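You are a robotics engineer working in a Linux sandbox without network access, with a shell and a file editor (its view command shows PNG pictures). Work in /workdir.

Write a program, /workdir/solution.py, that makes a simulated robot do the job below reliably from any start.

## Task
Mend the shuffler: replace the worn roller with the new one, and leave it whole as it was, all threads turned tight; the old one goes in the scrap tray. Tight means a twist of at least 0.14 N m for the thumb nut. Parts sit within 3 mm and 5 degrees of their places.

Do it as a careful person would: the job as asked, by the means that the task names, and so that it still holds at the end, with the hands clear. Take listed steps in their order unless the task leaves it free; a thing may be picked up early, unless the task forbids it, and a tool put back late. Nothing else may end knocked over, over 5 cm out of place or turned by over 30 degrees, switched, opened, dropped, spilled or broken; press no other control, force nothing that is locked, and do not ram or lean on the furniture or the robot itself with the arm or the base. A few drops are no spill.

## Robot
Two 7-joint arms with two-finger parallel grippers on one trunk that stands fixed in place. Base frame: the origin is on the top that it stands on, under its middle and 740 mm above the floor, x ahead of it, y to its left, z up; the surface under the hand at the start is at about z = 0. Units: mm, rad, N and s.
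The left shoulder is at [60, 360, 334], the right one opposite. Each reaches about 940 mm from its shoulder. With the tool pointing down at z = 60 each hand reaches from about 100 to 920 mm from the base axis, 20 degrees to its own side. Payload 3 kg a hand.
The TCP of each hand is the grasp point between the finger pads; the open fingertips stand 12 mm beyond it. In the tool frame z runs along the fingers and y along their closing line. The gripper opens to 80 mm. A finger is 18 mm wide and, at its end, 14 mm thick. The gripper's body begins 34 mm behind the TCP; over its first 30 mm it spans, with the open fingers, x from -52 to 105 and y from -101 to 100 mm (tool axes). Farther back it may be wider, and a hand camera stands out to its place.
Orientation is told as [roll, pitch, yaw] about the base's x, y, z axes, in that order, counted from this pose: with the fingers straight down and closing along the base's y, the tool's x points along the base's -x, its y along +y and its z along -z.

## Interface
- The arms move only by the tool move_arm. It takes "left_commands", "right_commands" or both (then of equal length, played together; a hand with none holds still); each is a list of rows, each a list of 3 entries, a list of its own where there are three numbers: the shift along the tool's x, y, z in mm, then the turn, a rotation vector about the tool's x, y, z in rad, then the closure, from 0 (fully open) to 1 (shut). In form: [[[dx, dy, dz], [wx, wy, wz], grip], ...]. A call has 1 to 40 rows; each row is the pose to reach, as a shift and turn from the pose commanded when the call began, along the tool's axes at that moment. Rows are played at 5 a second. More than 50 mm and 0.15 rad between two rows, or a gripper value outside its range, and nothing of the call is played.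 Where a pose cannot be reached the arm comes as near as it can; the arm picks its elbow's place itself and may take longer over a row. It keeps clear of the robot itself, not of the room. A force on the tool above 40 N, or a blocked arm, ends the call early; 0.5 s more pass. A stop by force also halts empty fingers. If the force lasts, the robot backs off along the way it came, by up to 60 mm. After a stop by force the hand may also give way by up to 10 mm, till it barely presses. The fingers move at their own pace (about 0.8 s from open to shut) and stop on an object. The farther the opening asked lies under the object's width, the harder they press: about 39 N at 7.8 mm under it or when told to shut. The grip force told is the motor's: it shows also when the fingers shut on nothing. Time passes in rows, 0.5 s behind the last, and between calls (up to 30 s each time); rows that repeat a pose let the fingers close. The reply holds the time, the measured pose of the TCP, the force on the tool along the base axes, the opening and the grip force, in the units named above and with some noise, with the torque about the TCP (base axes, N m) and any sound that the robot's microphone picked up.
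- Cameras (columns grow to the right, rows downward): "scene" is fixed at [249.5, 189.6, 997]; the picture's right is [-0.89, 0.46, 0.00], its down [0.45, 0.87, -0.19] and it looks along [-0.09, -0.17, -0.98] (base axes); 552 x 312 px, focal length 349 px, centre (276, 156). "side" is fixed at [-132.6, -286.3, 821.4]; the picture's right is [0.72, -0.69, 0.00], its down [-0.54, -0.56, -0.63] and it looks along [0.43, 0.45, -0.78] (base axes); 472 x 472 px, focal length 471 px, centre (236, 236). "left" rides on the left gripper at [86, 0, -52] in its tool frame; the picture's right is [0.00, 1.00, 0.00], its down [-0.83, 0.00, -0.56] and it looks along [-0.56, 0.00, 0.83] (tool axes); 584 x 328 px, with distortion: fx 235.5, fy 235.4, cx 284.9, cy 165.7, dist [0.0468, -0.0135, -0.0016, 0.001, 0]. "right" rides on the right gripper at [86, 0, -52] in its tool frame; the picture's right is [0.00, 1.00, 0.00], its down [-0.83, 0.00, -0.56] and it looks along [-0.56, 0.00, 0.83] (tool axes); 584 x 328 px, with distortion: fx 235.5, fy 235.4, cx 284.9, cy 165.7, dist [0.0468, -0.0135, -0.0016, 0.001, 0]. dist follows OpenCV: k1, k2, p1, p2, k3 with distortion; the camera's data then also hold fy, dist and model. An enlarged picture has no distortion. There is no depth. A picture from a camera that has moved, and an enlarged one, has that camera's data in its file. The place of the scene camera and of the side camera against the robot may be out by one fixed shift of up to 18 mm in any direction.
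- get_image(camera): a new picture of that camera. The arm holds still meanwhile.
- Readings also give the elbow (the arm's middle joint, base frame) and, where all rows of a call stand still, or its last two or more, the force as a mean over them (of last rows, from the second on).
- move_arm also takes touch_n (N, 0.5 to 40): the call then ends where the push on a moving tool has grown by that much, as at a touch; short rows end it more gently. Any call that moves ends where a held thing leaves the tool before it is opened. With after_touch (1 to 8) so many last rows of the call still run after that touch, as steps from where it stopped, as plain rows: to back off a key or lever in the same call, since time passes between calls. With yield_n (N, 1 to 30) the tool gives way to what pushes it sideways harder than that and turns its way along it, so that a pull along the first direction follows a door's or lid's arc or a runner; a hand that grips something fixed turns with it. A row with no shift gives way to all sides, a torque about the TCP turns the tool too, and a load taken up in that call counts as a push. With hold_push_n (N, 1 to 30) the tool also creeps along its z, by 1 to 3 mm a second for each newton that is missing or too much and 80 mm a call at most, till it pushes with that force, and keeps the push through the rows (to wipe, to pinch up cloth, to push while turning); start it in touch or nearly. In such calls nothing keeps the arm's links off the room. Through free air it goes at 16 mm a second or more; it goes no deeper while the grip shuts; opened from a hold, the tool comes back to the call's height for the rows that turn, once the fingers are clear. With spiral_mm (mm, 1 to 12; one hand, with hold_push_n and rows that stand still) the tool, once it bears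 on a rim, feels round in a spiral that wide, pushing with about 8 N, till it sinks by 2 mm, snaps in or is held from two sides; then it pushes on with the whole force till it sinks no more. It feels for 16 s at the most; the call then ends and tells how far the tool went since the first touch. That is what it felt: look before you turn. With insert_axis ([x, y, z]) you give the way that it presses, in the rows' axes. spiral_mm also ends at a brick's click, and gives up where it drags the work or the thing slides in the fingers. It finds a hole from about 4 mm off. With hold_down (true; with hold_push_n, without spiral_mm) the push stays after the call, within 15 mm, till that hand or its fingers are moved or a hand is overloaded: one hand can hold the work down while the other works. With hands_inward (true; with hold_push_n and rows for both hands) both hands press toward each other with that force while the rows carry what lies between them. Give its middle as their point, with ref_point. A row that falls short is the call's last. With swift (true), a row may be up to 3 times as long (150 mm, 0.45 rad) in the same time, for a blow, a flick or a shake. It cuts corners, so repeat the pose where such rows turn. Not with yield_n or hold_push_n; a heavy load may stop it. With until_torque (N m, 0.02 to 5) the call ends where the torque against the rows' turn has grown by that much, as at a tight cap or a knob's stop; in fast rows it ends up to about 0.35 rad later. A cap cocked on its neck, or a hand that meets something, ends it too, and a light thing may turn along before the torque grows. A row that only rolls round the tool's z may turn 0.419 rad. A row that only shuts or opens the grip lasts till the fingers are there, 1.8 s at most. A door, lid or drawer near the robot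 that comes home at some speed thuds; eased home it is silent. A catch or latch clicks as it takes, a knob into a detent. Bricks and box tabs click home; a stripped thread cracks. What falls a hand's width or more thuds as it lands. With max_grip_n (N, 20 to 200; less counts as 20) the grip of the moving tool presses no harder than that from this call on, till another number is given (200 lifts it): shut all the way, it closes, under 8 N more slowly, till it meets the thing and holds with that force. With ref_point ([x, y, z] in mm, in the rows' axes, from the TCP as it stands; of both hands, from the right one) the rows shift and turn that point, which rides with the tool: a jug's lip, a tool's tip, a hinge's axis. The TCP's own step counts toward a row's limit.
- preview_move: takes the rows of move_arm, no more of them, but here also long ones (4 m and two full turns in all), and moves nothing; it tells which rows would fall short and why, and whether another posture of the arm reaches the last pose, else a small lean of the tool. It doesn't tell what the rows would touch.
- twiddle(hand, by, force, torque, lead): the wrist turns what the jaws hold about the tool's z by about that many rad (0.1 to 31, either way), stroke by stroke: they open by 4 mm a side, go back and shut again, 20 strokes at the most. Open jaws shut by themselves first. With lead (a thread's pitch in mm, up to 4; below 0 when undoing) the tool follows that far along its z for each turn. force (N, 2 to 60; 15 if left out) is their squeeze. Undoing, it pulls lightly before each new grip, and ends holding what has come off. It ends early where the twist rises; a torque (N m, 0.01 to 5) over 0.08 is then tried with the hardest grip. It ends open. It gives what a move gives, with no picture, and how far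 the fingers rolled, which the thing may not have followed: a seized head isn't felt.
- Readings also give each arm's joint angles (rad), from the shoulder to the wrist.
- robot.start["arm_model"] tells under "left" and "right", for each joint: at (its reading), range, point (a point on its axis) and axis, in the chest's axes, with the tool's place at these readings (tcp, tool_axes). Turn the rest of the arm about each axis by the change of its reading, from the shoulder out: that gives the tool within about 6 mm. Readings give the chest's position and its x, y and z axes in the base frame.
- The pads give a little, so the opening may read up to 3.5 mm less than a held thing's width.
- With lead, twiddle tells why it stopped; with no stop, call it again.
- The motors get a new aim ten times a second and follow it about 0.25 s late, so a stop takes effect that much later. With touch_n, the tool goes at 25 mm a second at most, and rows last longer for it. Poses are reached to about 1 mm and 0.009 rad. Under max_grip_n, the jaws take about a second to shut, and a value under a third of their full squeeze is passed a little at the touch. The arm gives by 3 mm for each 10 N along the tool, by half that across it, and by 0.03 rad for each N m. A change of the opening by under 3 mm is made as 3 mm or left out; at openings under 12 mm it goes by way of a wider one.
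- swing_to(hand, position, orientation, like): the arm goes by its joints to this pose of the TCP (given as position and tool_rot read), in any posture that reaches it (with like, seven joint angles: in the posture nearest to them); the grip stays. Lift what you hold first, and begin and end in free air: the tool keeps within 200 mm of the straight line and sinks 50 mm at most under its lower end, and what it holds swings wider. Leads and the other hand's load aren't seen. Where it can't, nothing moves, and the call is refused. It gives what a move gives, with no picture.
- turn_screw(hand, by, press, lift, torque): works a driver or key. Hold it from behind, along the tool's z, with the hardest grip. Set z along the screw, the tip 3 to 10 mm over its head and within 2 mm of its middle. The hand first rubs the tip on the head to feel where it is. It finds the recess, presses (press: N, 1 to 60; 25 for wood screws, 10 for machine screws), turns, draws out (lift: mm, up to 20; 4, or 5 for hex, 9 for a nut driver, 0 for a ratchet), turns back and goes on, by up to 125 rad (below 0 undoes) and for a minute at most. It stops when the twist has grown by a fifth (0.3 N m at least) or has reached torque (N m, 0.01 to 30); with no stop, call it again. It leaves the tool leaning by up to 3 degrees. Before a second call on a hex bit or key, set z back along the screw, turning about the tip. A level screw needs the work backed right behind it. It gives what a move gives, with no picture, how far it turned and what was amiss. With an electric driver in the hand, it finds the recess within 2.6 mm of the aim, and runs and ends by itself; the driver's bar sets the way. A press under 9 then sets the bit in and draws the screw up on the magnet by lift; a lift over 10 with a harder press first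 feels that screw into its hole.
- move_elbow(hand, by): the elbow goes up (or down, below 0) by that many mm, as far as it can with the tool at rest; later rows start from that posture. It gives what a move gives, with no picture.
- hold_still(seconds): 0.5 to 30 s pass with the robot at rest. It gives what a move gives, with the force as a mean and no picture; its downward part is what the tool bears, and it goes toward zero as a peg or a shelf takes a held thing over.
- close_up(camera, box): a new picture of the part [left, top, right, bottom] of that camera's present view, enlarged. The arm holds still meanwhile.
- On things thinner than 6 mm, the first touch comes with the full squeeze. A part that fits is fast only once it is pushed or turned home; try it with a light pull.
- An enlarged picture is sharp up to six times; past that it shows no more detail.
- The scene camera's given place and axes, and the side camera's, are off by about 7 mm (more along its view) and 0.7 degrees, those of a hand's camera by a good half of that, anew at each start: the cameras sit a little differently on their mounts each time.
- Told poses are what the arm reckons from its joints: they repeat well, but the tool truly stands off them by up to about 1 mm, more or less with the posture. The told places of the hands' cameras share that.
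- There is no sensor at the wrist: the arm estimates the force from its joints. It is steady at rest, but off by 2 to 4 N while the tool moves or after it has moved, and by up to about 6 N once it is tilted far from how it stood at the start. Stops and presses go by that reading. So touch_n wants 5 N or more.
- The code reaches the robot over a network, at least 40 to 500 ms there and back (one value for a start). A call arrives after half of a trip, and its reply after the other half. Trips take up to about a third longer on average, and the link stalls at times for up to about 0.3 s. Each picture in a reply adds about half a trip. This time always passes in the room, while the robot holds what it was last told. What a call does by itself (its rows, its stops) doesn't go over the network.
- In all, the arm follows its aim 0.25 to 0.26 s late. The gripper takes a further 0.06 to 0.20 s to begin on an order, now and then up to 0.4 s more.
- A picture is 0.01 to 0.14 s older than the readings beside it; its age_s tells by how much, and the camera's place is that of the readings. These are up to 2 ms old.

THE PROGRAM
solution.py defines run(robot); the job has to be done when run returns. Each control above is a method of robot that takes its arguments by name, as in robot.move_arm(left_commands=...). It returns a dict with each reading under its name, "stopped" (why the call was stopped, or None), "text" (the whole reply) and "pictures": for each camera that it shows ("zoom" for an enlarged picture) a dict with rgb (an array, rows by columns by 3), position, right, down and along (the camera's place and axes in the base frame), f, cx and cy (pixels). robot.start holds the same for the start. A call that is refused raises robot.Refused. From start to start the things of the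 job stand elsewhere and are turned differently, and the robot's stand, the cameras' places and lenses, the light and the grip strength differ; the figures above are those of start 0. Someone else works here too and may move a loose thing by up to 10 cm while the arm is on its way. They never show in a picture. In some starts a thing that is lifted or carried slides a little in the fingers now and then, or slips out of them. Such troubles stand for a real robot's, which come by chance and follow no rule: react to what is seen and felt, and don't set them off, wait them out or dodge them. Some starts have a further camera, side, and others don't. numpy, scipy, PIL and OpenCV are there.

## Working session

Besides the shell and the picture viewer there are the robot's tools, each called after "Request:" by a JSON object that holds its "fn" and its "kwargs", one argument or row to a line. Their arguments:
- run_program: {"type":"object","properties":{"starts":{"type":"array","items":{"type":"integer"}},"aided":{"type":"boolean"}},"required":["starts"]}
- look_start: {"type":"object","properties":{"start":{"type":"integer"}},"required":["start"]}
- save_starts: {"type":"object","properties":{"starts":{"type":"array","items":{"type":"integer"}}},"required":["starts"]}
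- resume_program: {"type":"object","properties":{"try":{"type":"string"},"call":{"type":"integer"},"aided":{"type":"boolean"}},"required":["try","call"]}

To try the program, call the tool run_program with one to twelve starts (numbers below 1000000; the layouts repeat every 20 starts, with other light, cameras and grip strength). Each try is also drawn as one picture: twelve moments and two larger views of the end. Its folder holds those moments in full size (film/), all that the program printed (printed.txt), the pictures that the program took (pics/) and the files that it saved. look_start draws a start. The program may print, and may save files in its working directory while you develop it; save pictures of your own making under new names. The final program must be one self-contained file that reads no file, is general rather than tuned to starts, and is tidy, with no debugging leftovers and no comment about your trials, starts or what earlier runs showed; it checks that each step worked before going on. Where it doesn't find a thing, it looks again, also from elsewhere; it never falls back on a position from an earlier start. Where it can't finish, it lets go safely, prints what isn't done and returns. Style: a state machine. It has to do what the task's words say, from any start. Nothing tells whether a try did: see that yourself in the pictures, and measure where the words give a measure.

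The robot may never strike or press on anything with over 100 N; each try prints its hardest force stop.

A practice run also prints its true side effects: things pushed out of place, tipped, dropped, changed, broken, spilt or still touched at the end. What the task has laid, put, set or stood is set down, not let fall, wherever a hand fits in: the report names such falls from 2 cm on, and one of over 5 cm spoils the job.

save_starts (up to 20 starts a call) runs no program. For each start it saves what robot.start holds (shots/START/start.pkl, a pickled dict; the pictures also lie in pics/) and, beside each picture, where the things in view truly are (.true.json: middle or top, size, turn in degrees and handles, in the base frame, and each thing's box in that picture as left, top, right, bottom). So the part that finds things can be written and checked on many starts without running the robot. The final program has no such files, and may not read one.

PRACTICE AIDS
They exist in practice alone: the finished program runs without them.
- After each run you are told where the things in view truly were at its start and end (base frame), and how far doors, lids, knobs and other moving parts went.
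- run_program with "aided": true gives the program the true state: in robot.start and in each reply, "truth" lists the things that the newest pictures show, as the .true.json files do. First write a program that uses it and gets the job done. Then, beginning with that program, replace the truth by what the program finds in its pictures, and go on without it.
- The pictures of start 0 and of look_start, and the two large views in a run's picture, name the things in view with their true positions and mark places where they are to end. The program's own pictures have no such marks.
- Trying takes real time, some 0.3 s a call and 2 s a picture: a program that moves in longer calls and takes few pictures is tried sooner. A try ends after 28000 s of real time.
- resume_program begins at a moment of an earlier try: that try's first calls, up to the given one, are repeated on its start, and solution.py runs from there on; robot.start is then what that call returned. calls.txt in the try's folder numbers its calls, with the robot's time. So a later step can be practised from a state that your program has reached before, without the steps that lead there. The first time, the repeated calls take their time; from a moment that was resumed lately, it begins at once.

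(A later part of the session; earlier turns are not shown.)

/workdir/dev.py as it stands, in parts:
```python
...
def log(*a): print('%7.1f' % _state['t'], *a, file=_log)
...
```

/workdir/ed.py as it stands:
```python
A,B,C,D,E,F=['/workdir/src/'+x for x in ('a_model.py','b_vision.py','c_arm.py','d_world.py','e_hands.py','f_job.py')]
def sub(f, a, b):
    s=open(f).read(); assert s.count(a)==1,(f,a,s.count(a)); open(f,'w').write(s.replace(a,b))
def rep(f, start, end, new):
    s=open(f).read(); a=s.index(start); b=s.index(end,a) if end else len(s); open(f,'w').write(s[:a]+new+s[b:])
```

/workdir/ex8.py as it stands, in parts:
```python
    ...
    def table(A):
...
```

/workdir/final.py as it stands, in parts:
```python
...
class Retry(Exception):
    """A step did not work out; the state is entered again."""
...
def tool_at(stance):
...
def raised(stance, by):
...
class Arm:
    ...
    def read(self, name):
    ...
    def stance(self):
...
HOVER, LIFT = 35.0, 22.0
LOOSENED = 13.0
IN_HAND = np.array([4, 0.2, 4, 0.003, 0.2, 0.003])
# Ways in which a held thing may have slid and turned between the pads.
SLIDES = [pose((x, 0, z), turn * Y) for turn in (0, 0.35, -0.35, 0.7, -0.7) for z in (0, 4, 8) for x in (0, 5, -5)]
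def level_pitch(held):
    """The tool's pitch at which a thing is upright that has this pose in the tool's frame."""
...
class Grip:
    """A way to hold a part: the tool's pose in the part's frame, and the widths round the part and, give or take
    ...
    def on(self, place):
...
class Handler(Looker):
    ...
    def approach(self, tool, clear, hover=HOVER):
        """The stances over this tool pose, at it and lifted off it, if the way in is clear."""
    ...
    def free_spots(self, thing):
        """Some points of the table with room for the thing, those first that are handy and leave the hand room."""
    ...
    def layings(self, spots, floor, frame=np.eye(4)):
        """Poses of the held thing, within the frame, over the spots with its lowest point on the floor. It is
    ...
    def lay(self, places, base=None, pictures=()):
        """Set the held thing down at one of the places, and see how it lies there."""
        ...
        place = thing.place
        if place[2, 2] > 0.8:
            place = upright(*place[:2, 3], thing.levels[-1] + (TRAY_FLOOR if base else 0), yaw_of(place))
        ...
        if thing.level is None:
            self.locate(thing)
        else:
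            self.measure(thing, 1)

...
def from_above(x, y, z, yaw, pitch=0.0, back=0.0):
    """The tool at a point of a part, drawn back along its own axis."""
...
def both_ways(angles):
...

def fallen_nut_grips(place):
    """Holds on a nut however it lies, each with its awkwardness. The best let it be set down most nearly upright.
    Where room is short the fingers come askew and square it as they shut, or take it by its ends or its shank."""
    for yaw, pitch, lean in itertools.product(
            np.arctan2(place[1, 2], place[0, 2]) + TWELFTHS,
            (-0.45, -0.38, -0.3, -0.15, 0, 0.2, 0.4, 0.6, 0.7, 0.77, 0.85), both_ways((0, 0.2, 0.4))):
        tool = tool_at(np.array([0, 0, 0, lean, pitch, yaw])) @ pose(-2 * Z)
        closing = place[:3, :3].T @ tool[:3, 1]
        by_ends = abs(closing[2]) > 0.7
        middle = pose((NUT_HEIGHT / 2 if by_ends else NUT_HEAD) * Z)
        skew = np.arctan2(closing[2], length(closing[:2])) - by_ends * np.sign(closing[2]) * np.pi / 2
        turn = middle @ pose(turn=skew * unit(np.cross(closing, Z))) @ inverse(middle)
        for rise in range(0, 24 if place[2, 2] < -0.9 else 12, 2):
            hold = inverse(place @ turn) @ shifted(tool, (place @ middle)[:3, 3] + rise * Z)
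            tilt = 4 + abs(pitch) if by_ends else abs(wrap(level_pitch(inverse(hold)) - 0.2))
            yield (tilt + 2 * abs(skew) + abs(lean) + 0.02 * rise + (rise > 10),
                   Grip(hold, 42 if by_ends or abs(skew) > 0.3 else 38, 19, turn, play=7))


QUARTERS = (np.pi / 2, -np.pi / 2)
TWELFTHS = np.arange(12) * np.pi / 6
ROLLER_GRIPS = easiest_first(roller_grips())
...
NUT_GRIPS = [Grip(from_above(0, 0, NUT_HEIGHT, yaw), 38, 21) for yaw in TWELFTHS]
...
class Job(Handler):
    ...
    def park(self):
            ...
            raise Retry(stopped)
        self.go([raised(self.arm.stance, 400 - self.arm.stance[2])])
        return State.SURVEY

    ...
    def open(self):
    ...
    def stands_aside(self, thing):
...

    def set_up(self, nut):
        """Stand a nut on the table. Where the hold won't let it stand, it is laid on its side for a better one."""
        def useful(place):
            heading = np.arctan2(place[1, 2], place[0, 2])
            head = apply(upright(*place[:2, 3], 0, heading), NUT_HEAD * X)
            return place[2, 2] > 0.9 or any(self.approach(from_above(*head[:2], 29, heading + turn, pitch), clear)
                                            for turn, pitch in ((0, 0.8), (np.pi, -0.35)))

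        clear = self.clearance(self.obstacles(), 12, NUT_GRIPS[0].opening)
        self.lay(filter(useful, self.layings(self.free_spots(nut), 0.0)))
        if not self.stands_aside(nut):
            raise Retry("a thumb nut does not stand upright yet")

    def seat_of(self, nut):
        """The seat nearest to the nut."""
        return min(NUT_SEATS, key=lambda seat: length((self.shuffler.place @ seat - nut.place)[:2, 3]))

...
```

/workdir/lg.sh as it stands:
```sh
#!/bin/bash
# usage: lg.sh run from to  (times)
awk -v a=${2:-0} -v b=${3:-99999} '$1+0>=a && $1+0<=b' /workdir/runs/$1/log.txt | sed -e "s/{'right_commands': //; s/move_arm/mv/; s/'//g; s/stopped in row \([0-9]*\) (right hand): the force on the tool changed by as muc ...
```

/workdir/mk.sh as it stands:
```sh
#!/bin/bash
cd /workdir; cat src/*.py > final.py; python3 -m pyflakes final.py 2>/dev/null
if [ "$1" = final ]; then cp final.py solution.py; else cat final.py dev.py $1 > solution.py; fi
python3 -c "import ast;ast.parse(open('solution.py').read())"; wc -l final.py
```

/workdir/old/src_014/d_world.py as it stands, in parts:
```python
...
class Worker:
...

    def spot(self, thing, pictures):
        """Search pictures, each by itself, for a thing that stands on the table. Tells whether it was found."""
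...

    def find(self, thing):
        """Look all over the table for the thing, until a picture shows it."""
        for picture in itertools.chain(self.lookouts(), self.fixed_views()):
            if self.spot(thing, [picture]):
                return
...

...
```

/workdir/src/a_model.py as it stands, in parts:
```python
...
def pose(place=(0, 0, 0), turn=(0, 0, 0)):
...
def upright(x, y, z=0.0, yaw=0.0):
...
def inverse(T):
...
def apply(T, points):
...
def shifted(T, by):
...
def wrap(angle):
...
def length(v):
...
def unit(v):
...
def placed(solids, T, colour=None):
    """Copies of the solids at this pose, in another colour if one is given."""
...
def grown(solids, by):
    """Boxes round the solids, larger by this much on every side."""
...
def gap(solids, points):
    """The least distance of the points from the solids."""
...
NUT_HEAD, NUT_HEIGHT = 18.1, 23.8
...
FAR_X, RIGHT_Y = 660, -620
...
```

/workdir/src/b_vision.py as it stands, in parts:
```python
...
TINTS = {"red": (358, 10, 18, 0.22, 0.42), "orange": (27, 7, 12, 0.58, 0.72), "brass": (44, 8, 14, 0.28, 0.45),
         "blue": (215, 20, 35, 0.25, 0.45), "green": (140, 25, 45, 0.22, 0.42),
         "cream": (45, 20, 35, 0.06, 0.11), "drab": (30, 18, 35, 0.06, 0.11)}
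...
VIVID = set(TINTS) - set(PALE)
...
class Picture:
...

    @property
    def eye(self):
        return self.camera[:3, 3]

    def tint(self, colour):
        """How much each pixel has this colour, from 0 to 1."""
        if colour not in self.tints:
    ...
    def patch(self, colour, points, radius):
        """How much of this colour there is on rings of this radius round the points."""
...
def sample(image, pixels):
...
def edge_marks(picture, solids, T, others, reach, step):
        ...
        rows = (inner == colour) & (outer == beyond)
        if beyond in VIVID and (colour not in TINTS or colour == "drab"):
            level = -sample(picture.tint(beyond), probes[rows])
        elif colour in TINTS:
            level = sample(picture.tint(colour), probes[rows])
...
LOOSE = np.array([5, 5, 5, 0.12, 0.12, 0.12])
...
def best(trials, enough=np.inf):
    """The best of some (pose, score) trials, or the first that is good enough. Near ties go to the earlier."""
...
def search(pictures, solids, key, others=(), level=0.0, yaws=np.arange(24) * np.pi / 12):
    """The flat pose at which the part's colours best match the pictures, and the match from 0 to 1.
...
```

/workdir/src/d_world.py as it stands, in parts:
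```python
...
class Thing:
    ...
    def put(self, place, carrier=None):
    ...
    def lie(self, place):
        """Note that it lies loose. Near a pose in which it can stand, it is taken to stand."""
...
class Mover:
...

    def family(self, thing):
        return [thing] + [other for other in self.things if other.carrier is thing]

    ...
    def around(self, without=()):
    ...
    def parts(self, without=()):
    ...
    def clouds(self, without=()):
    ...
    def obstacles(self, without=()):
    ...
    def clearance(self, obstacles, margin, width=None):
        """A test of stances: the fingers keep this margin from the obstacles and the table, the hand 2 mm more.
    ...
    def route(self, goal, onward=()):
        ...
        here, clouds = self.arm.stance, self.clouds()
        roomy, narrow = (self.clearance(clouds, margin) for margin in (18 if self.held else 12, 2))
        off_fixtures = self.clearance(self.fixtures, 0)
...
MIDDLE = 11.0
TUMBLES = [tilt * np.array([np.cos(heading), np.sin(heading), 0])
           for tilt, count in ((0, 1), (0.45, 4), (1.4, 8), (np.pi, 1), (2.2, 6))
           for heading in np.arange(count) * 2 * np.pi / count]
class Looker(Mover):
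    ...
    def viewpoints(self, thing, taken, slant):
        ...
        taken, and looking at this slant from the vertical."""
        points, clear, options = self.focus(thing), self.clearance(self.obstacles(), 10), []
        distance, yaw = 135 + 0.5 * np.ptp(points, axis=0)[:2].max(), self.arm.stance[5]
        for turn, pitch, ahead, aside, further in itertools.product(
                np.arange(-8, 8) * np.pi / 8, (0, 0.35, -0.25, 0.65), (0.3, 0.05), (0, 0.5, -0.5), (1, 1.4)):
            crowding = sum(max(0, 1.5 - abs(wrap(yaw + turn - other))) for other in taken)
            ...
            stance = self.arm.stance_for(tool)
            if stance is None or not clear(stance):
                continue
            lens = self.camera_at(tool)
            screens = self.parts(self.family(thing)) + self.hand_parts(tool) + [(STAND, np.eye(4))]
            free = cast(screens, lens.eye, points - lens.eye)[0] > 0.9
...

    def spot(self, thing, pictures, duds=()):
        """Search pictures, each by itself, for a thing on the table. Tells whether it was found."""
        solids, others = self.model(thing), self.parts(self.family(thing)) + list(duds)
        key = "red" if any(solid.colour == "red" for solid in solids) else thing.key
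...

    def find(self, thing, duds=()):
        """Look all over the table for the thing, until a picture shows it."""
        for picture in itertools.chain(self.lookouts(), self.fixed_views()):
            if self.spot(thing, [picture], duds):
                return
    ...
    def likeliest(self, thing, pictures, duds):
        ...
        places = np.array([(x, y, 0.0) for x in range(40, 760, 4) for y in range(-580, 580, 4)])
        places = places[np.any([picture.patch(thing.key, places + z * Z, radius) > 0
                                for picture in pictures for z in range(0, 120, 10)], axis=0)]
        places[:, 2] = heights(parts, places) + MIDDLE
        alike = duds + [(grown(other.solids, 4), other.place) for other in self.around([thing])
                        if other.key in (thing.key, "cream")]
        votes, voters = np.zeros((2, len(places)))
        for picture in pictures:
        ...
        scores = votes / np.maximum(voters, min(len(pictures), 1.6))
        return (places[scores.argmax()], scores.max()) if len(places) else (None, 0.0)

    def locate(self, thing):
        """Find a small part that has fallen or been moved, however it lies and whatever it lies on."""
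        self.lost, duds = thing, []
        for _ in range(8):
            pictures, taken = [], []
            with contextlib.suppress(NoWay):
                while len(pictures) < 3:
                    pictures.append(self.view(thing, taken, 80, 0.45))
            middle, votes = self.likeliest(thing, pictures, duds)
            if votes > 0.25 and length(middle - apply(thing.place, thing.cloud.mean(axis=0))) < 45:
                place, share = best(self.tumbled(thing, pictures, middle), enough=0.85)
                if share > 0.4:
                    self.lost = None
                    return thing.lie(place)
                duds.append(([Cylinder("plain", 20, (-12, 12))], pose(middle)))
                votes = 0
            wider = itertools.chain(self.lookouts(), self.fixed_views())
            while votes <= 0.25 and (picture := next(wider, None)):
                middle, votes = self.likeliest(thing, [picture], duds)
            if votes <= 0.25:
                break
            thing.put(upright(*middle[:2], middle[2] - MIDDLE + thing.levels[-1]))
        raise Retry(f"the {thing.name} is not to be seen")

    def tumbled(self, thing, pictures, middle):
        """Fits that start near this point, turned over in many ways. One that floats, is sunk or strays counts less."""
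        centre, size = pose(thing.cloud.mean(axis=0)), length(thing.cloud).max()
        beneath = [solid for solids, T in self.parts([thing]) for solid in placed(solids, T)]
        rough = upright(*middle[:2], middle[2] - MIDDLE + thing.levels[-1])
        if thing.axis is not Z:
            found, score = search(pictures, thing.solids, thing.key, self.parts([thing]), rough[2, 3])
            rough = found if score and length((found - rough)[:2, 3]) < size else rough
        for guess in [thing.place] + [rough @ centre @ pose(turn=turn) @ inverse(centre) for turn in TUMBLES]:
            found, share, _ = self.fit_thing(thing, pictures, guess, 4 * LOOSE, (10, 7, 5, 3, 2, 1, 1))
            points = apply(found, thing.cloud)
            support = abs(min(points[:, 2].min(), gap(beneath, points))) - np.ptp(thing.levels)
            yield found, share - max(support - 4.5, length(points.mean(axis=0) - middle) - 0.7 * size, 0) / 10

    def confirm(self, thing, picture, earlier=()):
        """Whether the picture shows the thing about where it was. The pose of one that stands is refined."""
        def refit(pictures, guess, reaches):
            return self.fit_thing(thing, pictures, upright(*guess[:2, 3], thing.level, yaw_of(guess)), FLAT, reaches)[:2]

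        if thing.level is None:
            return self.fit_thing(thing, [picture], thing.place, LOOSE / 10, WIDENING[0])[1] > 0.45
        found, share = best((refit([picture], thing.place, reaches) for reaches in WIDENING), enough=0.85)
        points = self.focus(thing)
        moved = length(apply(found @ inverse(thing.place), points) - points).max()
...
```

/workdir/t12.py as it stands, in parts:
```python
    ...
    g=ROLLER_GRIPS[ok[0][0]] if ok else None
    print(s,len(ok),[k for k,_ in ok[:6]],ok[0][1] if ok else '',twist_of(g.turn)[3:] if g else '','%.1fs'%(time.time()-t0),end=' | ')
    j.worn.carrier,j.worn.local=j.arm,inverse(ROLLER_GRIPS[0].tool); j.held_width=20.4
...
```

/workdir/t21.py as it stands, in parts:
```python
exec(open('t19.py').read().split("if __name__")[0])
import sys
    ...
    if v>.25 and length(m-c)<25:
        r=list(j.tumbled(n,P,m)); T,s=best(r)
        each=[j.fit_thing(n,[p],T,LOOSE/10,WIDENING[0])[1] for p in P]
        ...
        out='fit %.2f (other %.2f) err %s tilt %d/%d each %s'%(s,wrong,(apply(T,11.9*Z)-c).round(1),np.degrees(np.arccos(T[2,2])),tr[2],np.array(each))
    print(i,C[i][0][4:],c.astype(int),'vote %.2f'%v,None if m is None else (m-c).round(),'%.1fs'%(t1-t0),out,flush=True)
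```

View /workdir/v/a.png

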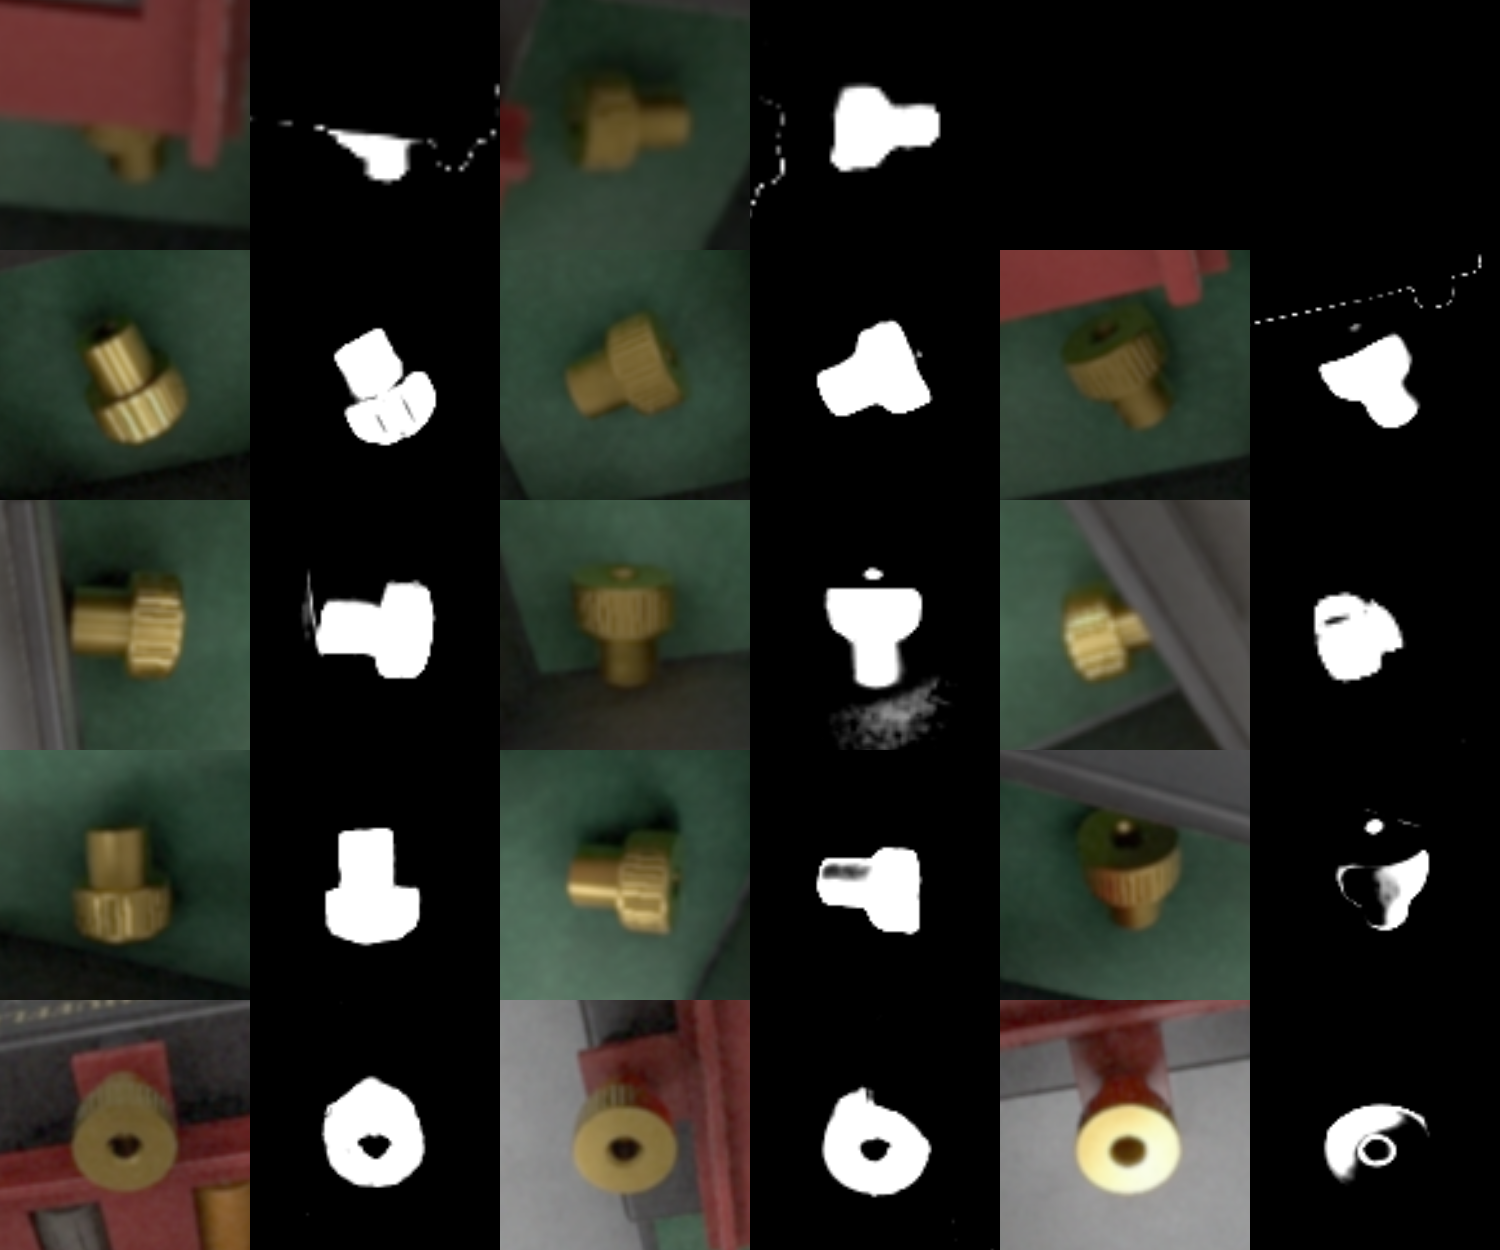

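```bash
cd /workdir; python3 - <<'E'
from ed import *
sub(B,'''        if beyond in VIVID and (colour not in TINTS or colour == "drab"):
            level = -sample(picture.tint(beyond), probes[rows])
''','''        if (colour, beyond) == ("brass", "green"):  # Brass mirrors the felt, but always with less blue.
            red, green, blue = np.moveaxis(np.log(rgb[rows] + 0.01), 2, 0)
            level = 1.5 * (red - blue)
            change[rows] = np.abs(np.gradient(level, axis=1))
        elif beyond in VIVID and (colour not in TINTS or colour == "drab"):
            level = -sample(picture.tint(beyond), probes[rows])
''')
E
./mk.sh; (python3 t21.py 17 18 19 20 21 22 39 41 > /tmp/a1 2>&1 &  python3 t21.py 56 57 58 60 61 > /tmp/a2 2>&1; wait); cat /tmp/a1 /tmp/a2
```

```text
1733 final.py
17 start200032 [280 142  27] vote 0.64 [ 8. -2. -0.] 0.9s fit 0.49 (other 0.49) err [-2.   5.9  3.7] tilt 56/90 each [0.4  0.51 0.  ]
18 start200032 [280 142  27] vote 0.91 [-4.  2. -0.] 0.8s fit 0.73 (other 0.50) err [-0.4 -0.3 -0.1] tilt 96/90 each [0.83 0.84 0.72]
19 start200032 [280 142  27] vote 0.95 [-4. -2. -0.] 0.8s fit 0.76 (other 0.52) err [-0.5  0.2 -0.5] tilt 86/90 each [0.74 0.78 0.76]
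20 start200032 [280 142  27] vote 1.00 [-4. -2. -0.] 0.9s fit 0.75 (other 0.48) err [-0.4 -0.  -0.9] tilt 89/90 each [0.69 0.77 0.85]
21 start200032 [280 142  27] vote 0.97 [-4. -2. -0.] 0.9s fit 0.71 (other 0.53) err [-0.2 -0.3  0.4] tilt 95/90 each [0.68 0.8  0.84]
22 start200032 [280 142  27] vote 0.98 [-4. -2. -0.] 0.9s fit 0.75 (other 0.54) err [ 0.  -0.3 -0.8] tilt 90/90 each [0.62 0.82 0.89]
39 start200037 [343  15  27] vote 1.00 [-3.  1.  1.] 0.9s fit 0.63 (other 0.52) err [0.1 0.7 0.6] tilt 92/90 each [0.66 0.74 0.56]
41 start200037 [343  15  27] vote 0.35 [-3. -3.  1.] 0.9s fit 0.68 (other 0.05) err [  6.9  -5.8 -18.6] tilt 27/90 each [0.9 0.  0. ]
56 start38 [273 104  26] vote 0.73 [-1.  0.  2.] 0.9s fit 0.81 (other 0.56) err [-1.3 -0.7 -0.1] tilt 72/74 each [0.91 0.   0.68]
57 start38 [273 104  26] vote 0.84 [-1.  4.  2.] 0.9s fit 0.48 (other 0.46) err [-0.2  1.1  4. ] tilt 113/74 each [0.37 0.43 0.68]
58 start38 [273 104  26] vote 0.60 [ -9. -12.   2.] 0.9s fit 0.16 (other -0.89) err [ -9.9 -10.7   2.5] tilt 101/74 each [0. 0. 0.]
60 start38 [273 104  26] vote 0.82 [-1.  0.  2.] 0.9s fit 0.62 (other 0.60) err [ 1.9 -0.7  6. ] tilt 120/74 each [0.7  0.   0.58]
61 start38 [273 104  26] vote 0.76 [-1.  4.  2.] 0.8s fit 0.65 (other 0.51) err [-1.7 -0.1  1.5] tilt 79/74 each [0.83 0.61 0.65]
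```

```bash
cd /workdir; cat > t23.py <<'E'
src=open('t21.py').read(); exec(src[:src.rindex("if __name__")])
rows=[]
for i in map(int,sys.argv[1:]):
    j,n,P,c,tr=setup(i)
    ax=unit(np.array([-0.1,-0.94,0.3])); R=Rotation.align_vectors([ax],[Z])[0].as_rotvec(); G=pose((271.8,103.1,25.5),R)@pose(-11.9*Z)
    T,s,_=j.fit_thing(n,P,G,4*LOOSE,(2,1,1)); print(s,apply(T,11.9*Z),T[:3,2])
    U,s2,_=j.fit_thing(n,P,G,4*LOOSE,(10, 7, 5, 3, 2, 1, 1)); print(s2,apply(U,11.9*Z),U[:3,2])
    rows.append(np.hstack([cv2.resize(overlay(p,n.solids,T,j.parts([n]))[50:250,50:250],(400,400)) for p in P]))
cv2.imwrite('v/a.png',np.vstack(rows))
E
python3 t23.py 57 60 2>&1 | grep -v Warn
```

```text
0.8242424242424242 [271.25 103.76  26.23] [-0.12 -0.98  0.17]
0.8125 [271.25 103.8   26.23] [-0.12 -0.98  0.16]
0.5244755244755245 [271.85 103.03  25.91] [-0.16 -0.92  0.35]
0.6153846153846154 [271.89 104.73  26.82] [-0.2  -0.96  0.2 ]
```

View /workdir/v/a.png

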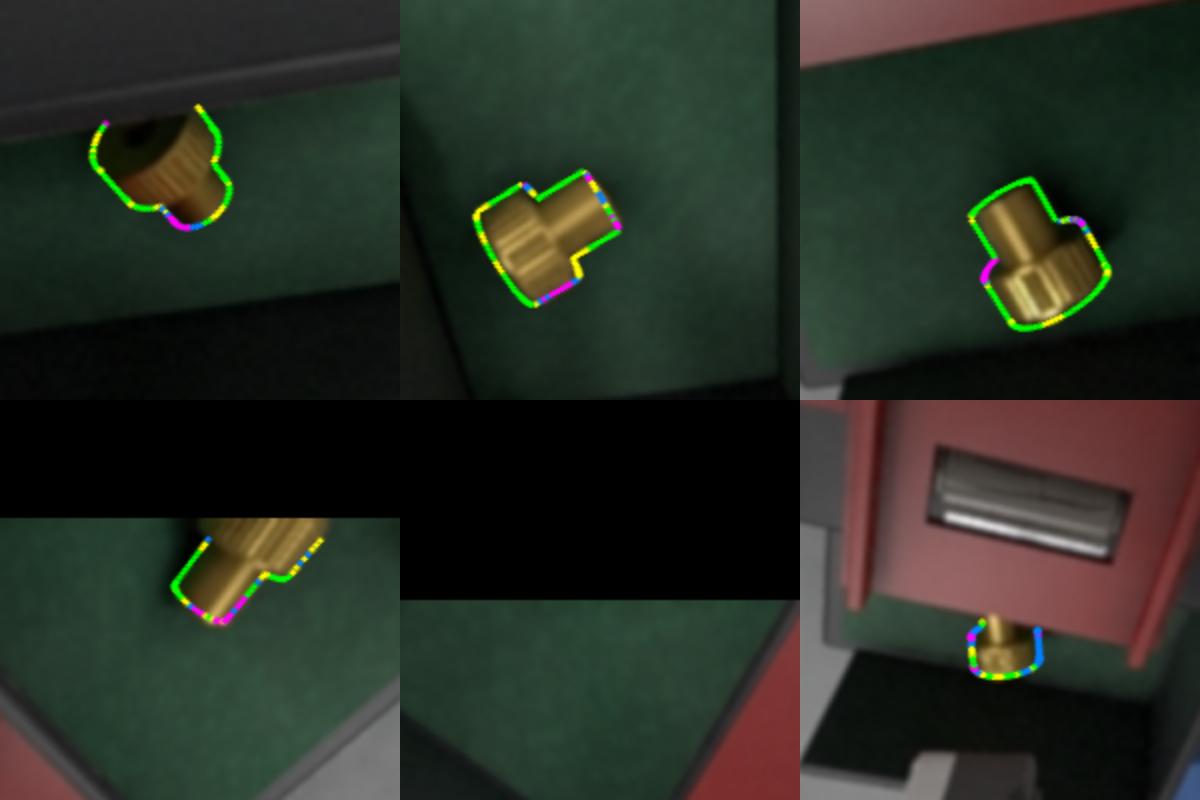

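```bash
cd /workdir; python3 - <<'E'
from ed import *
rep(D,'    def tumbled(self','    def confirm(self','''    def tumbled(self, thing, pictures, middle):
        """The pose near this point that best fits the pictures, and how well; the fits start from the thing
        turned over in many ways. One that floats, is sunk or strays counts less."""
        def trial(guess):
            found, share, _ = self.fit_thing(thing, pictures, guess, 4 * LOOSE, (10, 7, 5, 3, 2, 1, 1))
            points = apply(found, thing.cloud)
            support = abs(min(points[:, 2].min(), gap(beneath, points))) - np.ptp(thing.levels)
            return found, share - max(support - 4.5, length(points.mean(axis=0) - middle) - 0.7 * size, 0) / 10

        centre, size, parts = thing.cloud.mean(axis=0), length(thing.cloud).max(), self.parts([thing])
        beneath = [solid for solids, T in parts for solid in placed(solids, T)]
        rough, score = pose(middle - centre), 0.0
        if thing.axis is not Z:
            found, score = search(pictures, thing.solids, thing.key, parts, middle[2] - MIDDLE + thing.levels[-1])
            rough = found if score and length(apply(found, centre) - middle) < size else rough
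        winner = trial(thing.place)
        for _ in range(2):
            guesses = (rough @ pose(centre, turn) @ pose(-centre) for turn in TUMBLES)
            winner = best(itertools.chain([winner], map(trial, guesses)), enough=0.8)
            rough = shifted(rough, apply(winner[0], centre) - apply(rough, centre))
        return winner

''')
sub(D,'''best(self.tumbled(thing, pictures, middle), enough=0.85)''','''self.tumbled(thing, pictures, middle)''')
sub(D,'''thing.cloud.mean(axis=0))) < 45:''','''thing.cloud.mean(axis=0))) < 25 + 0.3 * np.ptp(thing.cloud):''')
sub(D,'''        return (places[scores.argmax()], scores.max()) if len(places) else (None, 0.0)
''','''        if scores.max(initial=0) <= 0:
            return None, 0.0
        near = length(places - places[scores.argmax()]) < 3 * radius
        return np.average(places[near], 0, np.maximum(scores[near] - 0.5 * scores.max(), 0)), scores.max()
''')
sub(D,'(1.4, 8)','(1.45, 12)')
s=open('t21.py').read()
s=s.replace("r=list(j.tumbled(n,P,m)); T,s=best(r)","T,s=j.tumbled(n,P,m); r=[]").replace("'%.1fs'%(t1-t0)","'%.1fs'%(time.time()-t0)")
open('t21.py','w').write(s)
E
./mk.sh; (python3 t21.py 1 2 4 14 16 17 18 19 20 21 22 39 41 > /tmp/a1 2>&1 &  python3 t21.py 42 43 52 56 57 58 60 61 66 71 > /tmp/a2 2>&1; wait); cat /tmp/a1 /tmp/a2
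```

```text
1744 final.py
1 start100000 [249 171  97] vote 0.91 [-4.  2. -4.] 8.1s fit 0.60 (other 0.00) err [-0.3 -0.1 -0.4] tilt 2/0 each [0.7  0.46 0.65]
2 start100000 [249 171  97] vote 0.83 [-1. -2. -4.] 7.7s fit 0.63 (other 0.00) err [-0.4 -0.3 -0.6] tilt 0/0 each [0.87 0.69 0.31]
4 start100000 [ 337 -153   10] vote 1.00 [ 2. -4.  1.] 1.7s fit 0.92 (other 0.00) err [ 0.2 -0.1 -1.1] tilt 72/74 each [0.   0.98 0.86]
14 start35 [381 -74  10] vote 1.00 [ 0. -1.  1.] 1.3s fit 0.87 (other 0.00) err [-0.8  0.3 -0.2] tilt 73/74 each [0.83 0.97 0.85]
16 start200032 [192 219  97] vote 0.94 [ 4.  2. -5.] 8.2s fit 0.74 (other 0.00) err [ 0.1 -0.3 -1.1] tilt 0/0 each [0.84 0.69 0.68]
17 start200032 [280 142  27] vote 0.64 [ 3. -2. -0.] 6.9s fit 0.62 (other 0.00) err [-3.7  5.4  2.7] tilt 49/90 each [0.57 0.6  0.  ]
18 start200032 [280 142  27] vote 0.91 [-1.  0. -0.] 8.0s fit 0.71 (other 0.00) err [-0.1 -0.3 -0.3] tilt 94/90 each [0.87 0.88 0.6 ]
19 start200032 [280 142  27] vote 0.95 [-3. -0. -0.] 7.6s fit 0.77 (other 0.00) err [-0.8  0.2 -0.3] tilt 87/90 each [0.67 0.81 0.79]
20 start200032 [280 142  27] vote 1.00 [-3. -0. -0.] 6.9s fit 0.79 (other 0.00) err [-0.3 -0.2 -0.4] tilt 93/90 each [0.78 0.8  0.89]
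21 start200032 [280 142  27] vote 0.97 [-3. -1. -0.] 7.0s fit 0.77 (other 0.00) err [-0.1 -0.2 -1. ] tilt 91/90 each [0.81 0.69 0.78]
22 start200032 [280 142  27] vote 0.98 [-3. -1. -0.] 7.8s fit 0.75 (other 0.00) err [ 0.  -0.3 -0.8] tilt 91/90 each [0.63 0.85 0.94]
39 start200037 [343  15  27] vote 1.00 [-2.  0.  1.] 7.9s fit 0.65 (other 0.00) err [ 0.1 -0.1  0.3] tilt 94/90 each [0.7  0.76 0.54]
41 start200037 [343  15  27] vote 0.35 [ 1. -3.  1.] 3.9s fit 0.66 (other 0.00) err [-9.9  1.6  4.1] tilt 133/90 each [0.7 0.  0. ]
42 start200037 [372 155  11] vote 1.00 [ 3. -1.  0.] 7.6s fit 0.78 (other 0.00) err [ 0.2 -0.8 -0.1] tilt 93/90 each [0.76 0.68 0.82]
43 start200037 [389 -85  11] vote 0.99 [1. 2. 0.] 2.5s fit 0.91 (other 0.00) err [-0.2 -0.4 -0.6] tilt 89/90 each [0.91 0.98 0.89]
52 start200037 [ 529 -289   11] vote 1.00 [ 2. -2.  0.] 2.0s fit 0.82 (other 0.00) err [ 0.1 -0.  -0.9] tilt 89/90 each [0.57 0.98 0.93]
56 start38 [273 104  26] vote 0.73 [-0. -2.  2.] 1.6s fit 0.81 (other 0.00) err [-1.3 -0.8 -0.2] tilt 71/74 each [0.88 0.   0.67]
57 start38 [273 104  26] vote 0.84 [-3. -1.  2.] 1.8s fit 0.82 (other 0.00) err [-1.7 -0.2  0.3] tilt 80/74 each [0.8  0.8  0.83]
58 start38 [273 104  26] vote 0.60 [-14. -13.   2.] 3.9s fit 0.76 (other 0.00) err [-11.7  -6.5  -3.8] tilt 71/74 each [0.   0.   0.78]
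60 start38 [273 104  26] vote 0.82 [-4. -4.  2.] 6.5s fit 0.62 (other 0.00) err [-2.  -0.5  0.2] tilt 97/74 each [0.71 0.   0.49]
61 start38 [273 104  26] vote 0.76 [-3. -1.  2.] 8.5s fit 0.65 (other 0.00) err [-1.8 -0.4  1.2] tilt 77/74 each [0.82 0.58 0.71]
66 start38 [ 421 -138   12] vote 0.97 [-2. -1. -1.] 1.3s fit 0.92 (other 0.00) err [-1.3 -0.5 -0.3] tilt 0/0 each [0.98 0.89 0.97]
71 start38 [275 233  91] vote 0.96 [-0. -1.  1.] 7.9s fit 0.64 (other 0.00) err [-0.7  0.2 -0.3] tilt 1/0 each [0.74 0.56 0.6 ]
```

```bash
cd /workdir; python3 - <<'E'
from ed import *
rep(D,'    def locate(self','    def tumbled(self','''    def locate(self, thing):
        """Find a small part that has fallen or been moved, however it lies and whatever it lies on."""
        self.lost, duds = thing, []
        for _ in range(8):
            presumed, pictures, taken = apply(thing.place, thing.cloud.mean(axis=0)), [], []
            with contextlib.suppress(NoWay):
                while len(pictures) < 3:
                    pictures.append(self.view(thing, taken, 80, 0.45))
            middle, votes = self.likeliest(thing, pictures, duds)
            near = votes > 0.25 and length(middle - presumed) < 22 + 0.3 * np.ptp(thing.cloud)
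            place, share = self.tumbled(thing, pictures, middle) if near else (None, 0.0)
            if share > 0.4:
                self.lost = None
                return thing.lie(place)
            if near or votes < 0.45:
                duds.append(middle if near else presumed)
                wider = itertools.chain(self.lookouts(), self.fixed_views())
                middle, votes = best((self.likeliest(thing, [picture], duds) for picture in wider), enough=0.6)
            if votes < 0.3:
                break
            thing.put(upright(*middle[:2], middle[2] - MIDDLE + thing.levels[-1]))
        raise Retry(f"the {thing.name} is not to be seen")

''')
sub(D,'''        alike = duds + [(grown(other.solids, 4), other.place) for other in self.around([thing])
                        if other.key in (thing.key, "cream")]
''','''        for dud in duds:
            places = places[length(places - dud) > 20]
        alike = [(grown(other.solids, 4), other.place) for other in self.around([thing]) if other.key in (thing.key, "cream")]
''')
sub(D,'''        places = places[np.any([picture.patch(thing.key, places + z * Z, radius) > 0
                                for picture in pictures for z in range(0, 120, 10)], axis=0)]
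''','')
sub(D,'''    def spot(self, thing, pictures, duds=()):''','''    def spot(self, thing, pictures):''')
sub(D,'''self.parts(self.family(thing)) + list(duds)''','''self.parts(self.family(thing))''')
sub(D,'''    def find(self, thing, duds=()):''','''    def find(self, thing):''')
sub(D,'''self.spot(thing, [picture], duds)''','''self.spot(thing, [picture])''')
sub(D,'''    def family(self, thing):''','''    @property
    def berth(self):
        """The room to leave round the things: more with a load, and most while a lost part may lie on any."""
        return 36 if self.lost else 18 if self.held else 11

    def family(self, thing):''')
sub(D,'''for margin in (18 if self.held else 12, 2))''','''for margin in (self.berth, 2))''')
sub(D,'''        points, clear, options = self.focus(thing), self.clearance(self.obstacles(), 10), []
''','''        points, options = self.focus(thing), []
        clears = self.clearance(self.clouds(), self.berth), self.clearance(self.fixtures, 10)
''')
sub(D,'''            if stance is None or not clear(stance):
                continue
            lens''','''            if stance is None or not all(clear(stance) for clear in clears):
                continue
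            lens''')
sub(D,'''(0, 0.5, -0.5), (1, 1.4)):''','''(0, 0.5, -0.5), (1, 1.4, 1.9)):''')
sub(F,'''            self.locate(thing)
            self.lost = None
''','''            self.locate(thing)
''')
sub(F,'''        self.go([raised(self.arm.stance, 400 - self.arm.stance[2])])
''','''        x, y, _, *turn = self.arm.stance
        self.go([np.r_[x, y, 400, turn], np.r_[min(x, FAR_X - 150), y, 400, turn]])
''')
E
./mk.sh; python3 t21.py 1 4 18 53 54 55 57; ./lg.sh 020_start200037 400 1800 230 | grep -E "grip|!!|truth|located|== (DROP|LAY|REACH)|hold0" | cut -c1-200 | head -90
```

```text
1748 final.py
1 start100000 [249 171  97] vote 0.91 [-4.  2. -4.] 7.9s fit 0.60 (other 0.00) err [-0.3 -0.1 -0.4] tilt 2/0 each [0.7  0.46 0.65]
4 start100000 [ 337 -153   10] vote 1.00 [ 2. -4.  1.] 1.5s fit 0.92 (other 0.00) err [ 0.2 -0.1 -1.1] tilt 72/74 each [0.   0.98 0.86]
18 start200032 [280 142  27] vote 0.91 [-1.  0. -0.] 7.6s fit 0.71 (other 0.00) err [-0.1 -0.3 -0.3] tilt 94/90 each [0.87 0.88 0.6 ]
53 start38 [308 160  89] vote 0.62 [-155.  141.  -78.] 0.5s 
54 start38 [308 160  89] vote 0.62 [-206.  -98.  -78.] 0.5s 
55 start38 [308 160  89] vote 0.18 [-79. 230. -77.] 0.5s 
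57 start38 [273 104  26] vote 0.84 [-3. -1.  2.] 1.6s fit 0.82 (other 0.00) err [-1.7 -0.2  0.3] tilt 80/74 each [0.8  0.8  0.83]
 408.8 located thumb nut [222.7 119.9 78.6 1.7 -0. -34.8] None centre [222.5 119.6 90.5] tilt 1 0.53 0.58 0.53 0.54 0.56 0.32 0.27 0.22 0.16 0.15 0.25 0.29 0.24 0.33 0.16 0.31 0.32 0.28 0.12 0.17 0.11
 408.8 == DROP TEST round 0
 408.8 == REACH_ROUND thumb nut
 441.7 grip [ 0. 0. 23.8 0. 0. -150. ] 38 [0. 0. 0.]
 638.1 truth card shuffler [283, 79, 46] -80/0; card feeder [276, 125, 90] -80/0; feed roller [271, 150, 69] -80/11; thumb nut [218, 115, 144] 76/0; thumb nut [343, 15, 27] -90/90; worn roller [280, 1
 638.1 == LAY
 651.1 truth thumb nut [399, 201, 53] -32/2
 665.4 truth thumb nut [398, 199, 12] -32/0
 665.4 == DROP TEST round 0
 678.6 == REACH_ROUND thumb nut
 711.1 grip [ 0. 0. 23.8 0. 0. -150. ] 38 [0. 0. 0.]
 718.1 truth thumb nut [398, 200, 56] -32/0
 726.9 !! INJECTED DROP at [337.3, 140.6, 171.7] row 11
 726.9 !! seat Retry(the thumb nut slipped out of the fingers)
 731.8 truth thumb nut [372, 155, 11] -73/90
 769.5 located thumb nut [360.8 150.9 11.5 -93.4 0. -74. ] None centre [372.2 154.2 10.9] tilt 93 0.55 0.49 0.34 0.58 0.44 0.42 0.42 0.43 0.27 0.76 0.23 0.36 0.38 0.43 0.42 0.44 0.50 0.76 0.38 0.26 0.
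 769.5 == DROP TEST round 1
 769.5 == REACH_ROUND thumb nut
 806.5 grip [ -0.4 -11.7 18.4 -0. -59.5 80.1] 38 [-0.02 -0.1 0. ]
 811.9 == LAY
 813.5 truth thumb nut [372, 152, 54] -66/90
 822.2 truth thumb nut [386, -94, 59] 14/29
 838.8 truth thumb nut [389, -85, 11] -27/90
 853.5 !! lay Retry(the thumb nut does not lie as it did)
 896.3 located thumb nut [383.5 -96.1 10.4 -90.1 0. -26.6] None centre [388.8 -85.4 10.4] tilt 90 0.36 0.40 0.40 0.42 0.42 0.39 0.29 0.29 0.31 0.34 0.92
 896.3 == DROP TEST round 1
 896.3 == REACH_ROUND thumb nut
 929.3 grip [ -0.7 -9.9 17. -180. -83.4 -103.2] 42 [-0.12 -0.5 0. ]
 939.3 truth thumb nut [433, -47, 11] -121/90
 1003.4 located thumb nut [439. -37.4 10.8 -90.6 0. 148.6] None centre [432.8 -47.5 10.6] tilt 90 0.42 0.41 0.42 0.37 0.47 0.42 0.43 0.47 0.34 0.30 0.90
 1003.4 == DROP TEST round 1
 1003.4 == REACH_ROUND thumb nut
 1050.4 grip [ 0. -9.8 10.4 -90. 0. -166. ] 42 [-0.19 -0.58 0. ]
 1059.7 truth thumb nut [432, -45, 11] -118/90
 1067.0 == DROP TEST round 1
 1067.0 == REACH_ROUND thumb nut
 1114.1 grip [ 0.2 -11.7 10.1 -90. 0. -157.2] 42 [-0.18 -0.6 0. ]
 1119.6 == LAY
 1121.3 truth thumb nut [434, -46, 57] 156/98
 1141.2 truth thumb nut [449, -342, 58] 116/89
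 1158.1 truth thumb nut [450, -346, 11] 116/90
 1172.9 located thumb nut [ 460.5 -340.4 10.6 90.1 0. -63.6] None centre [ 449.8 -345.7 10.6] tilt 90 0.43 0.32 0.44 0.38 0.33 0.97
 1189.3 == DROP TEST round 1
 1189.3 == REACH_ROUND thumb nut
 1220.6 grip [-0. 7.8 19. -0. 64.3 90. ] 38 [ 0. -0. 0.]
 1226.4 == LAY
 1228.1 truth thumb nut [451, -346, 55] 116/90
 1241.4 truth thumb nut [381, -161, 59] -149/14
 1255.4 truth thumb nut [379, -159, 12] -149/0
 1255.4 == DROP TEST round 1
 1268.4 == REACH_ROUND thumb nut
 1296.9 grip [ 0. 0. 23.8 0. -0. 0. ] 38 [0. 0. 0.]
 1304.0 truth thumb nut [379, -159, 54] -149/0
 1309.3 !! INJECTED DROP at [373.5, -120.2, 66.9] row 0
 1309.3 !! seat Retry(the thumb nut slipped out of the fingers)
 1354.0 located thumb nut [ 378.4 -159. 0. 0. 0. -126.4] 0.0 centre [ 378.4 -159. 11.9] tilt 0 0.97
 1354.0 == DROP TEST round 2
 1376.2 == REACH_ROUND thumb nut
 1404.9 grip [ 0. 0. 23.8 0. -0. 150. ] 38 [0. 0. 0.]
 1411.9 truth thumb nut [379, -158, 56] -149/0
 1417.8 !! INJECTED DROP at [348.4, 37.7, 129.9] row 5
 1417.8 !! seat Retry(the thumb nut slipped out of the fingers)
 1422.8 truth thumb nut [255, -80, 11] 141/90
 1501.0 located thumb nut [261.9 -71.2 10.6 91.1 -0. -38.8] None centre [254.5 -80.5 10.3] tilt 91 0.24 0.22 0.34 0.34 0.35 0.27 0.40 0.37 0.27 0.28 0.30 0.17 0.27 0.28 0.26 0.39 0.30 0.29 0.30 0.26 0
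 1501.0 == DROP TEST round 3
 1501.0 == REACH_ROUND thumb nut
 1539.9 grip [ 0.4 9.9 18.2 0. 82.6 78.6] 38 [0.01 0.03 0. ]
 1545.5 == LAY
 1547.3 truth thumb nut [253, -80, 56] 143/90
 1557.3 truth thumb nut [462, -427, 60] 157/32
 1573.9 truth thumb nut [458, -443, 11] -167/90
 1588.3 !! lay Retry(the thumb nut does not lie as it did)
 1645.7 located thumb nut [ 455.1 -430.8 10.2 -90. 0. -167. ] None centre [ 457.8 -442.4 10.2] tilt 90 0.41 0.41 0.41 0.33 0.37 0.25 0.27 0.27 0.27 0.45 0.93
 1645.7 == DROP TEST round 3
 1645.7 == REACH_ROUND thumb nut
 1677.3 grip [ -0. -5.9 18.7 0. 72.9 -90. ] 38 [0. 0. 0.]
 1683.0 == LAY
 1684.6 truth thumb nut [459, -443, 55] -167/90
 1690.2 !! lay Retry(the thumb nut slipped out of the fingers)
 1695.1 truth thumb nut [529, -289, 11] -135/90
 1783.3 located thumb nut [ 520.8 -280.5 10. 89.4 0. 44.2] None centre [ 529.1 -289. 10.1] tilt 89 0.56 0.55 0.45 0.49 0.57 0.96
 1783.3 == DROP TEST round 3
 1783.3 == REACH_ROUND thumb nut
```

```bash
cd /workdir; python3 - <<'E'
from ed import *
rep(F,'def fallen_nut_grips','QUARTERS = ','''def fallen_nut_grips(place):
    """Holds on a nut however it lies, each with its awkwardness. The best let it be set down most nearly upright.
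    Where room is short the fingers take it by its ends or its shank, or come askew and square it as they shut."""
    for yaw, pitch, lean in itertools.product(
            np.arctan2(place[1, 2], place[0, 2]) + np.arange(24) * np.pi / 12,
            (-0.45, -0.38, -0.3, -0.15, 0, 0.2, 0.4, 0.6, 0.7, 0.77, 0.85), both_ways((0, 0.2, 0.4))):
        tool = tool_at(np.array([0, 0, 0, lean, pitch, yaw])) @ pose(-2 * Z)
        closing = place[:3, :3].T @ tool[:3, 1]
        by_ends = abs(closing[2]) > 0.7
        middle = pose((NUT_HEIGHT / 2 if by_ends else NUT_HEAD) * Z)
        skew = np.arctan2(closing[2], length(closing[:2])) - by_ends * np.sign(closing[2]) * np.pi / 2
        turn = middle @ pose(turn=skew * unit(np.cross(closing, Z))) @ inverse(middle)
        squared = inverse(place @ turn)
        tilt = 3 + abs(pitch) if by_ends else abs(wrap(level_pitch(inverse(squared @ tool)) - 0.2))
        cost = tilt + 2 * abs(skew) + 20 * max(abs(skew) - 0.3, 0) + abs(lean)
        for rise in range(0, 24 if place[2, 2] < -0.9 else 12, 2):
            hold = squared @ shifted(tool, (place @ middle)[:3, 3] + rise * Z)
            yield cost + 0.02 * rise + (rise > 10), Grip(hold, 42 if by_ends or abs(skew) > 0.3 else 38, 19, turn, play=7)


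''')
rep(F,'    def set_up(self','        if not self.stands_aside(nut):\n            raise Retry("a thumb nut does not stand','''    def set_up(self, nut):
        """Stand a nut on the table. Where the hold won't let it stand, it is laid on its side for a better one."""
        def stands(place):
            return place[2, 2] > STEADY

        def handy(place):
            heading = np.arctan2(place[1, 2], place[0, 2])
            head = apply(upright(*place[:2, 3], 0, heading), NUT_HEAD * X)
            return any(all(self.approach(from_above(*head[:2], 29, heading + turn + off, pitch), clear)
                           for off in both_ways((0, 0.2))) for turn, pitch in ((0, 0.8), (np.pi, -0.35)))

        clear = self.clearance(self.obstacles(), 12, NUT_GRIPS[0].opening)
        places = list(self.layings(self.free_spots(nut), 0.0))
        flat = sorted((place for place in places if not stands(place)), key=lambda place: round(3 * abs(place[2, 2])))
        self.lay(itertools.chain(filter(stands, places), filter(handy, flat)))
''')
sub(E,'''LOOSENED = 13.0
''','''LOOSENED = 13.0
STEADY = np.cos(0.38)
''')
sub(E,'''place[2, 2] > 0.8:''','''place[2, 2] > STEADY:''')
E
./mk.sh; cat t15.py | head -50
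```

```text
1755 final.py
import sys,warnings; warnings.simplefilter('ignore')
src=open('/workdir/tl2.py').read()
fin=open('/workdir/final.py').read()
for a in sys.argv[1:]:
    x,y=a.split('=>'); assert x in fin,x; fin=fin.replace(x,y)
exec(src.replace("open('/workdir/final.py').read()","fin"))
rng=np.random.default_rng(5)
def lying(x,y,tilt,head,nut,floor=0):
    T=pose(turn=head*Z)@pose(turn=tilt*Y); T[:3,3]=(x,y,floor-(nut.cloud@T[2,:3]).min()); return T
def plan(j,nut):
    obstacles=j.obstacles([nut]); grips=j.nut_grips(nut)
    clears={o:j.clearance(obstacles,1,o) for o in {g.opening for g in grips}}
    for g in grips:
        a=j.approach(g.on(nut.place),clears[g.opening])
        if a: return g,a[1]
    return None,None
res=[]
for s in range(20):
    j=job(int(s)); nut=j.nuts[0]; nut.shape(NUT)
    for k in range(3):
        while True:
            loc=np.array([rng.uniform(-100,170),rng.uniform(-130,130),0]); p=apply(j.shuffler.place,loc)
            inbin=79<loc[0]<136 and abs(loc[1])<47
            g=gap([x for so,T in j.parts([nut]) for x in placed(so,T)],p[None]+10*Z)
            if inbin or g>14: break
        tilt=rng.choice([np.pi,1.29]); nut.lie(lying(p[0],p[1],tilt,rng.uniform(0,6.28),nut,16.5*inbin))
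        t0=time.time(); gr,st=plan(j,nut)
        res.append(gr is not None)
        print(f'{s:2d} loc {loc[:2].round()} gap {g:.0f} xy {p[:2].round()} tilt {np.degrees(tilt):.0f}:','NO' if gr is None else st[2:5],'%.0fs'%(time.time()-t0),flush=True)
print(np.mean(res))
```

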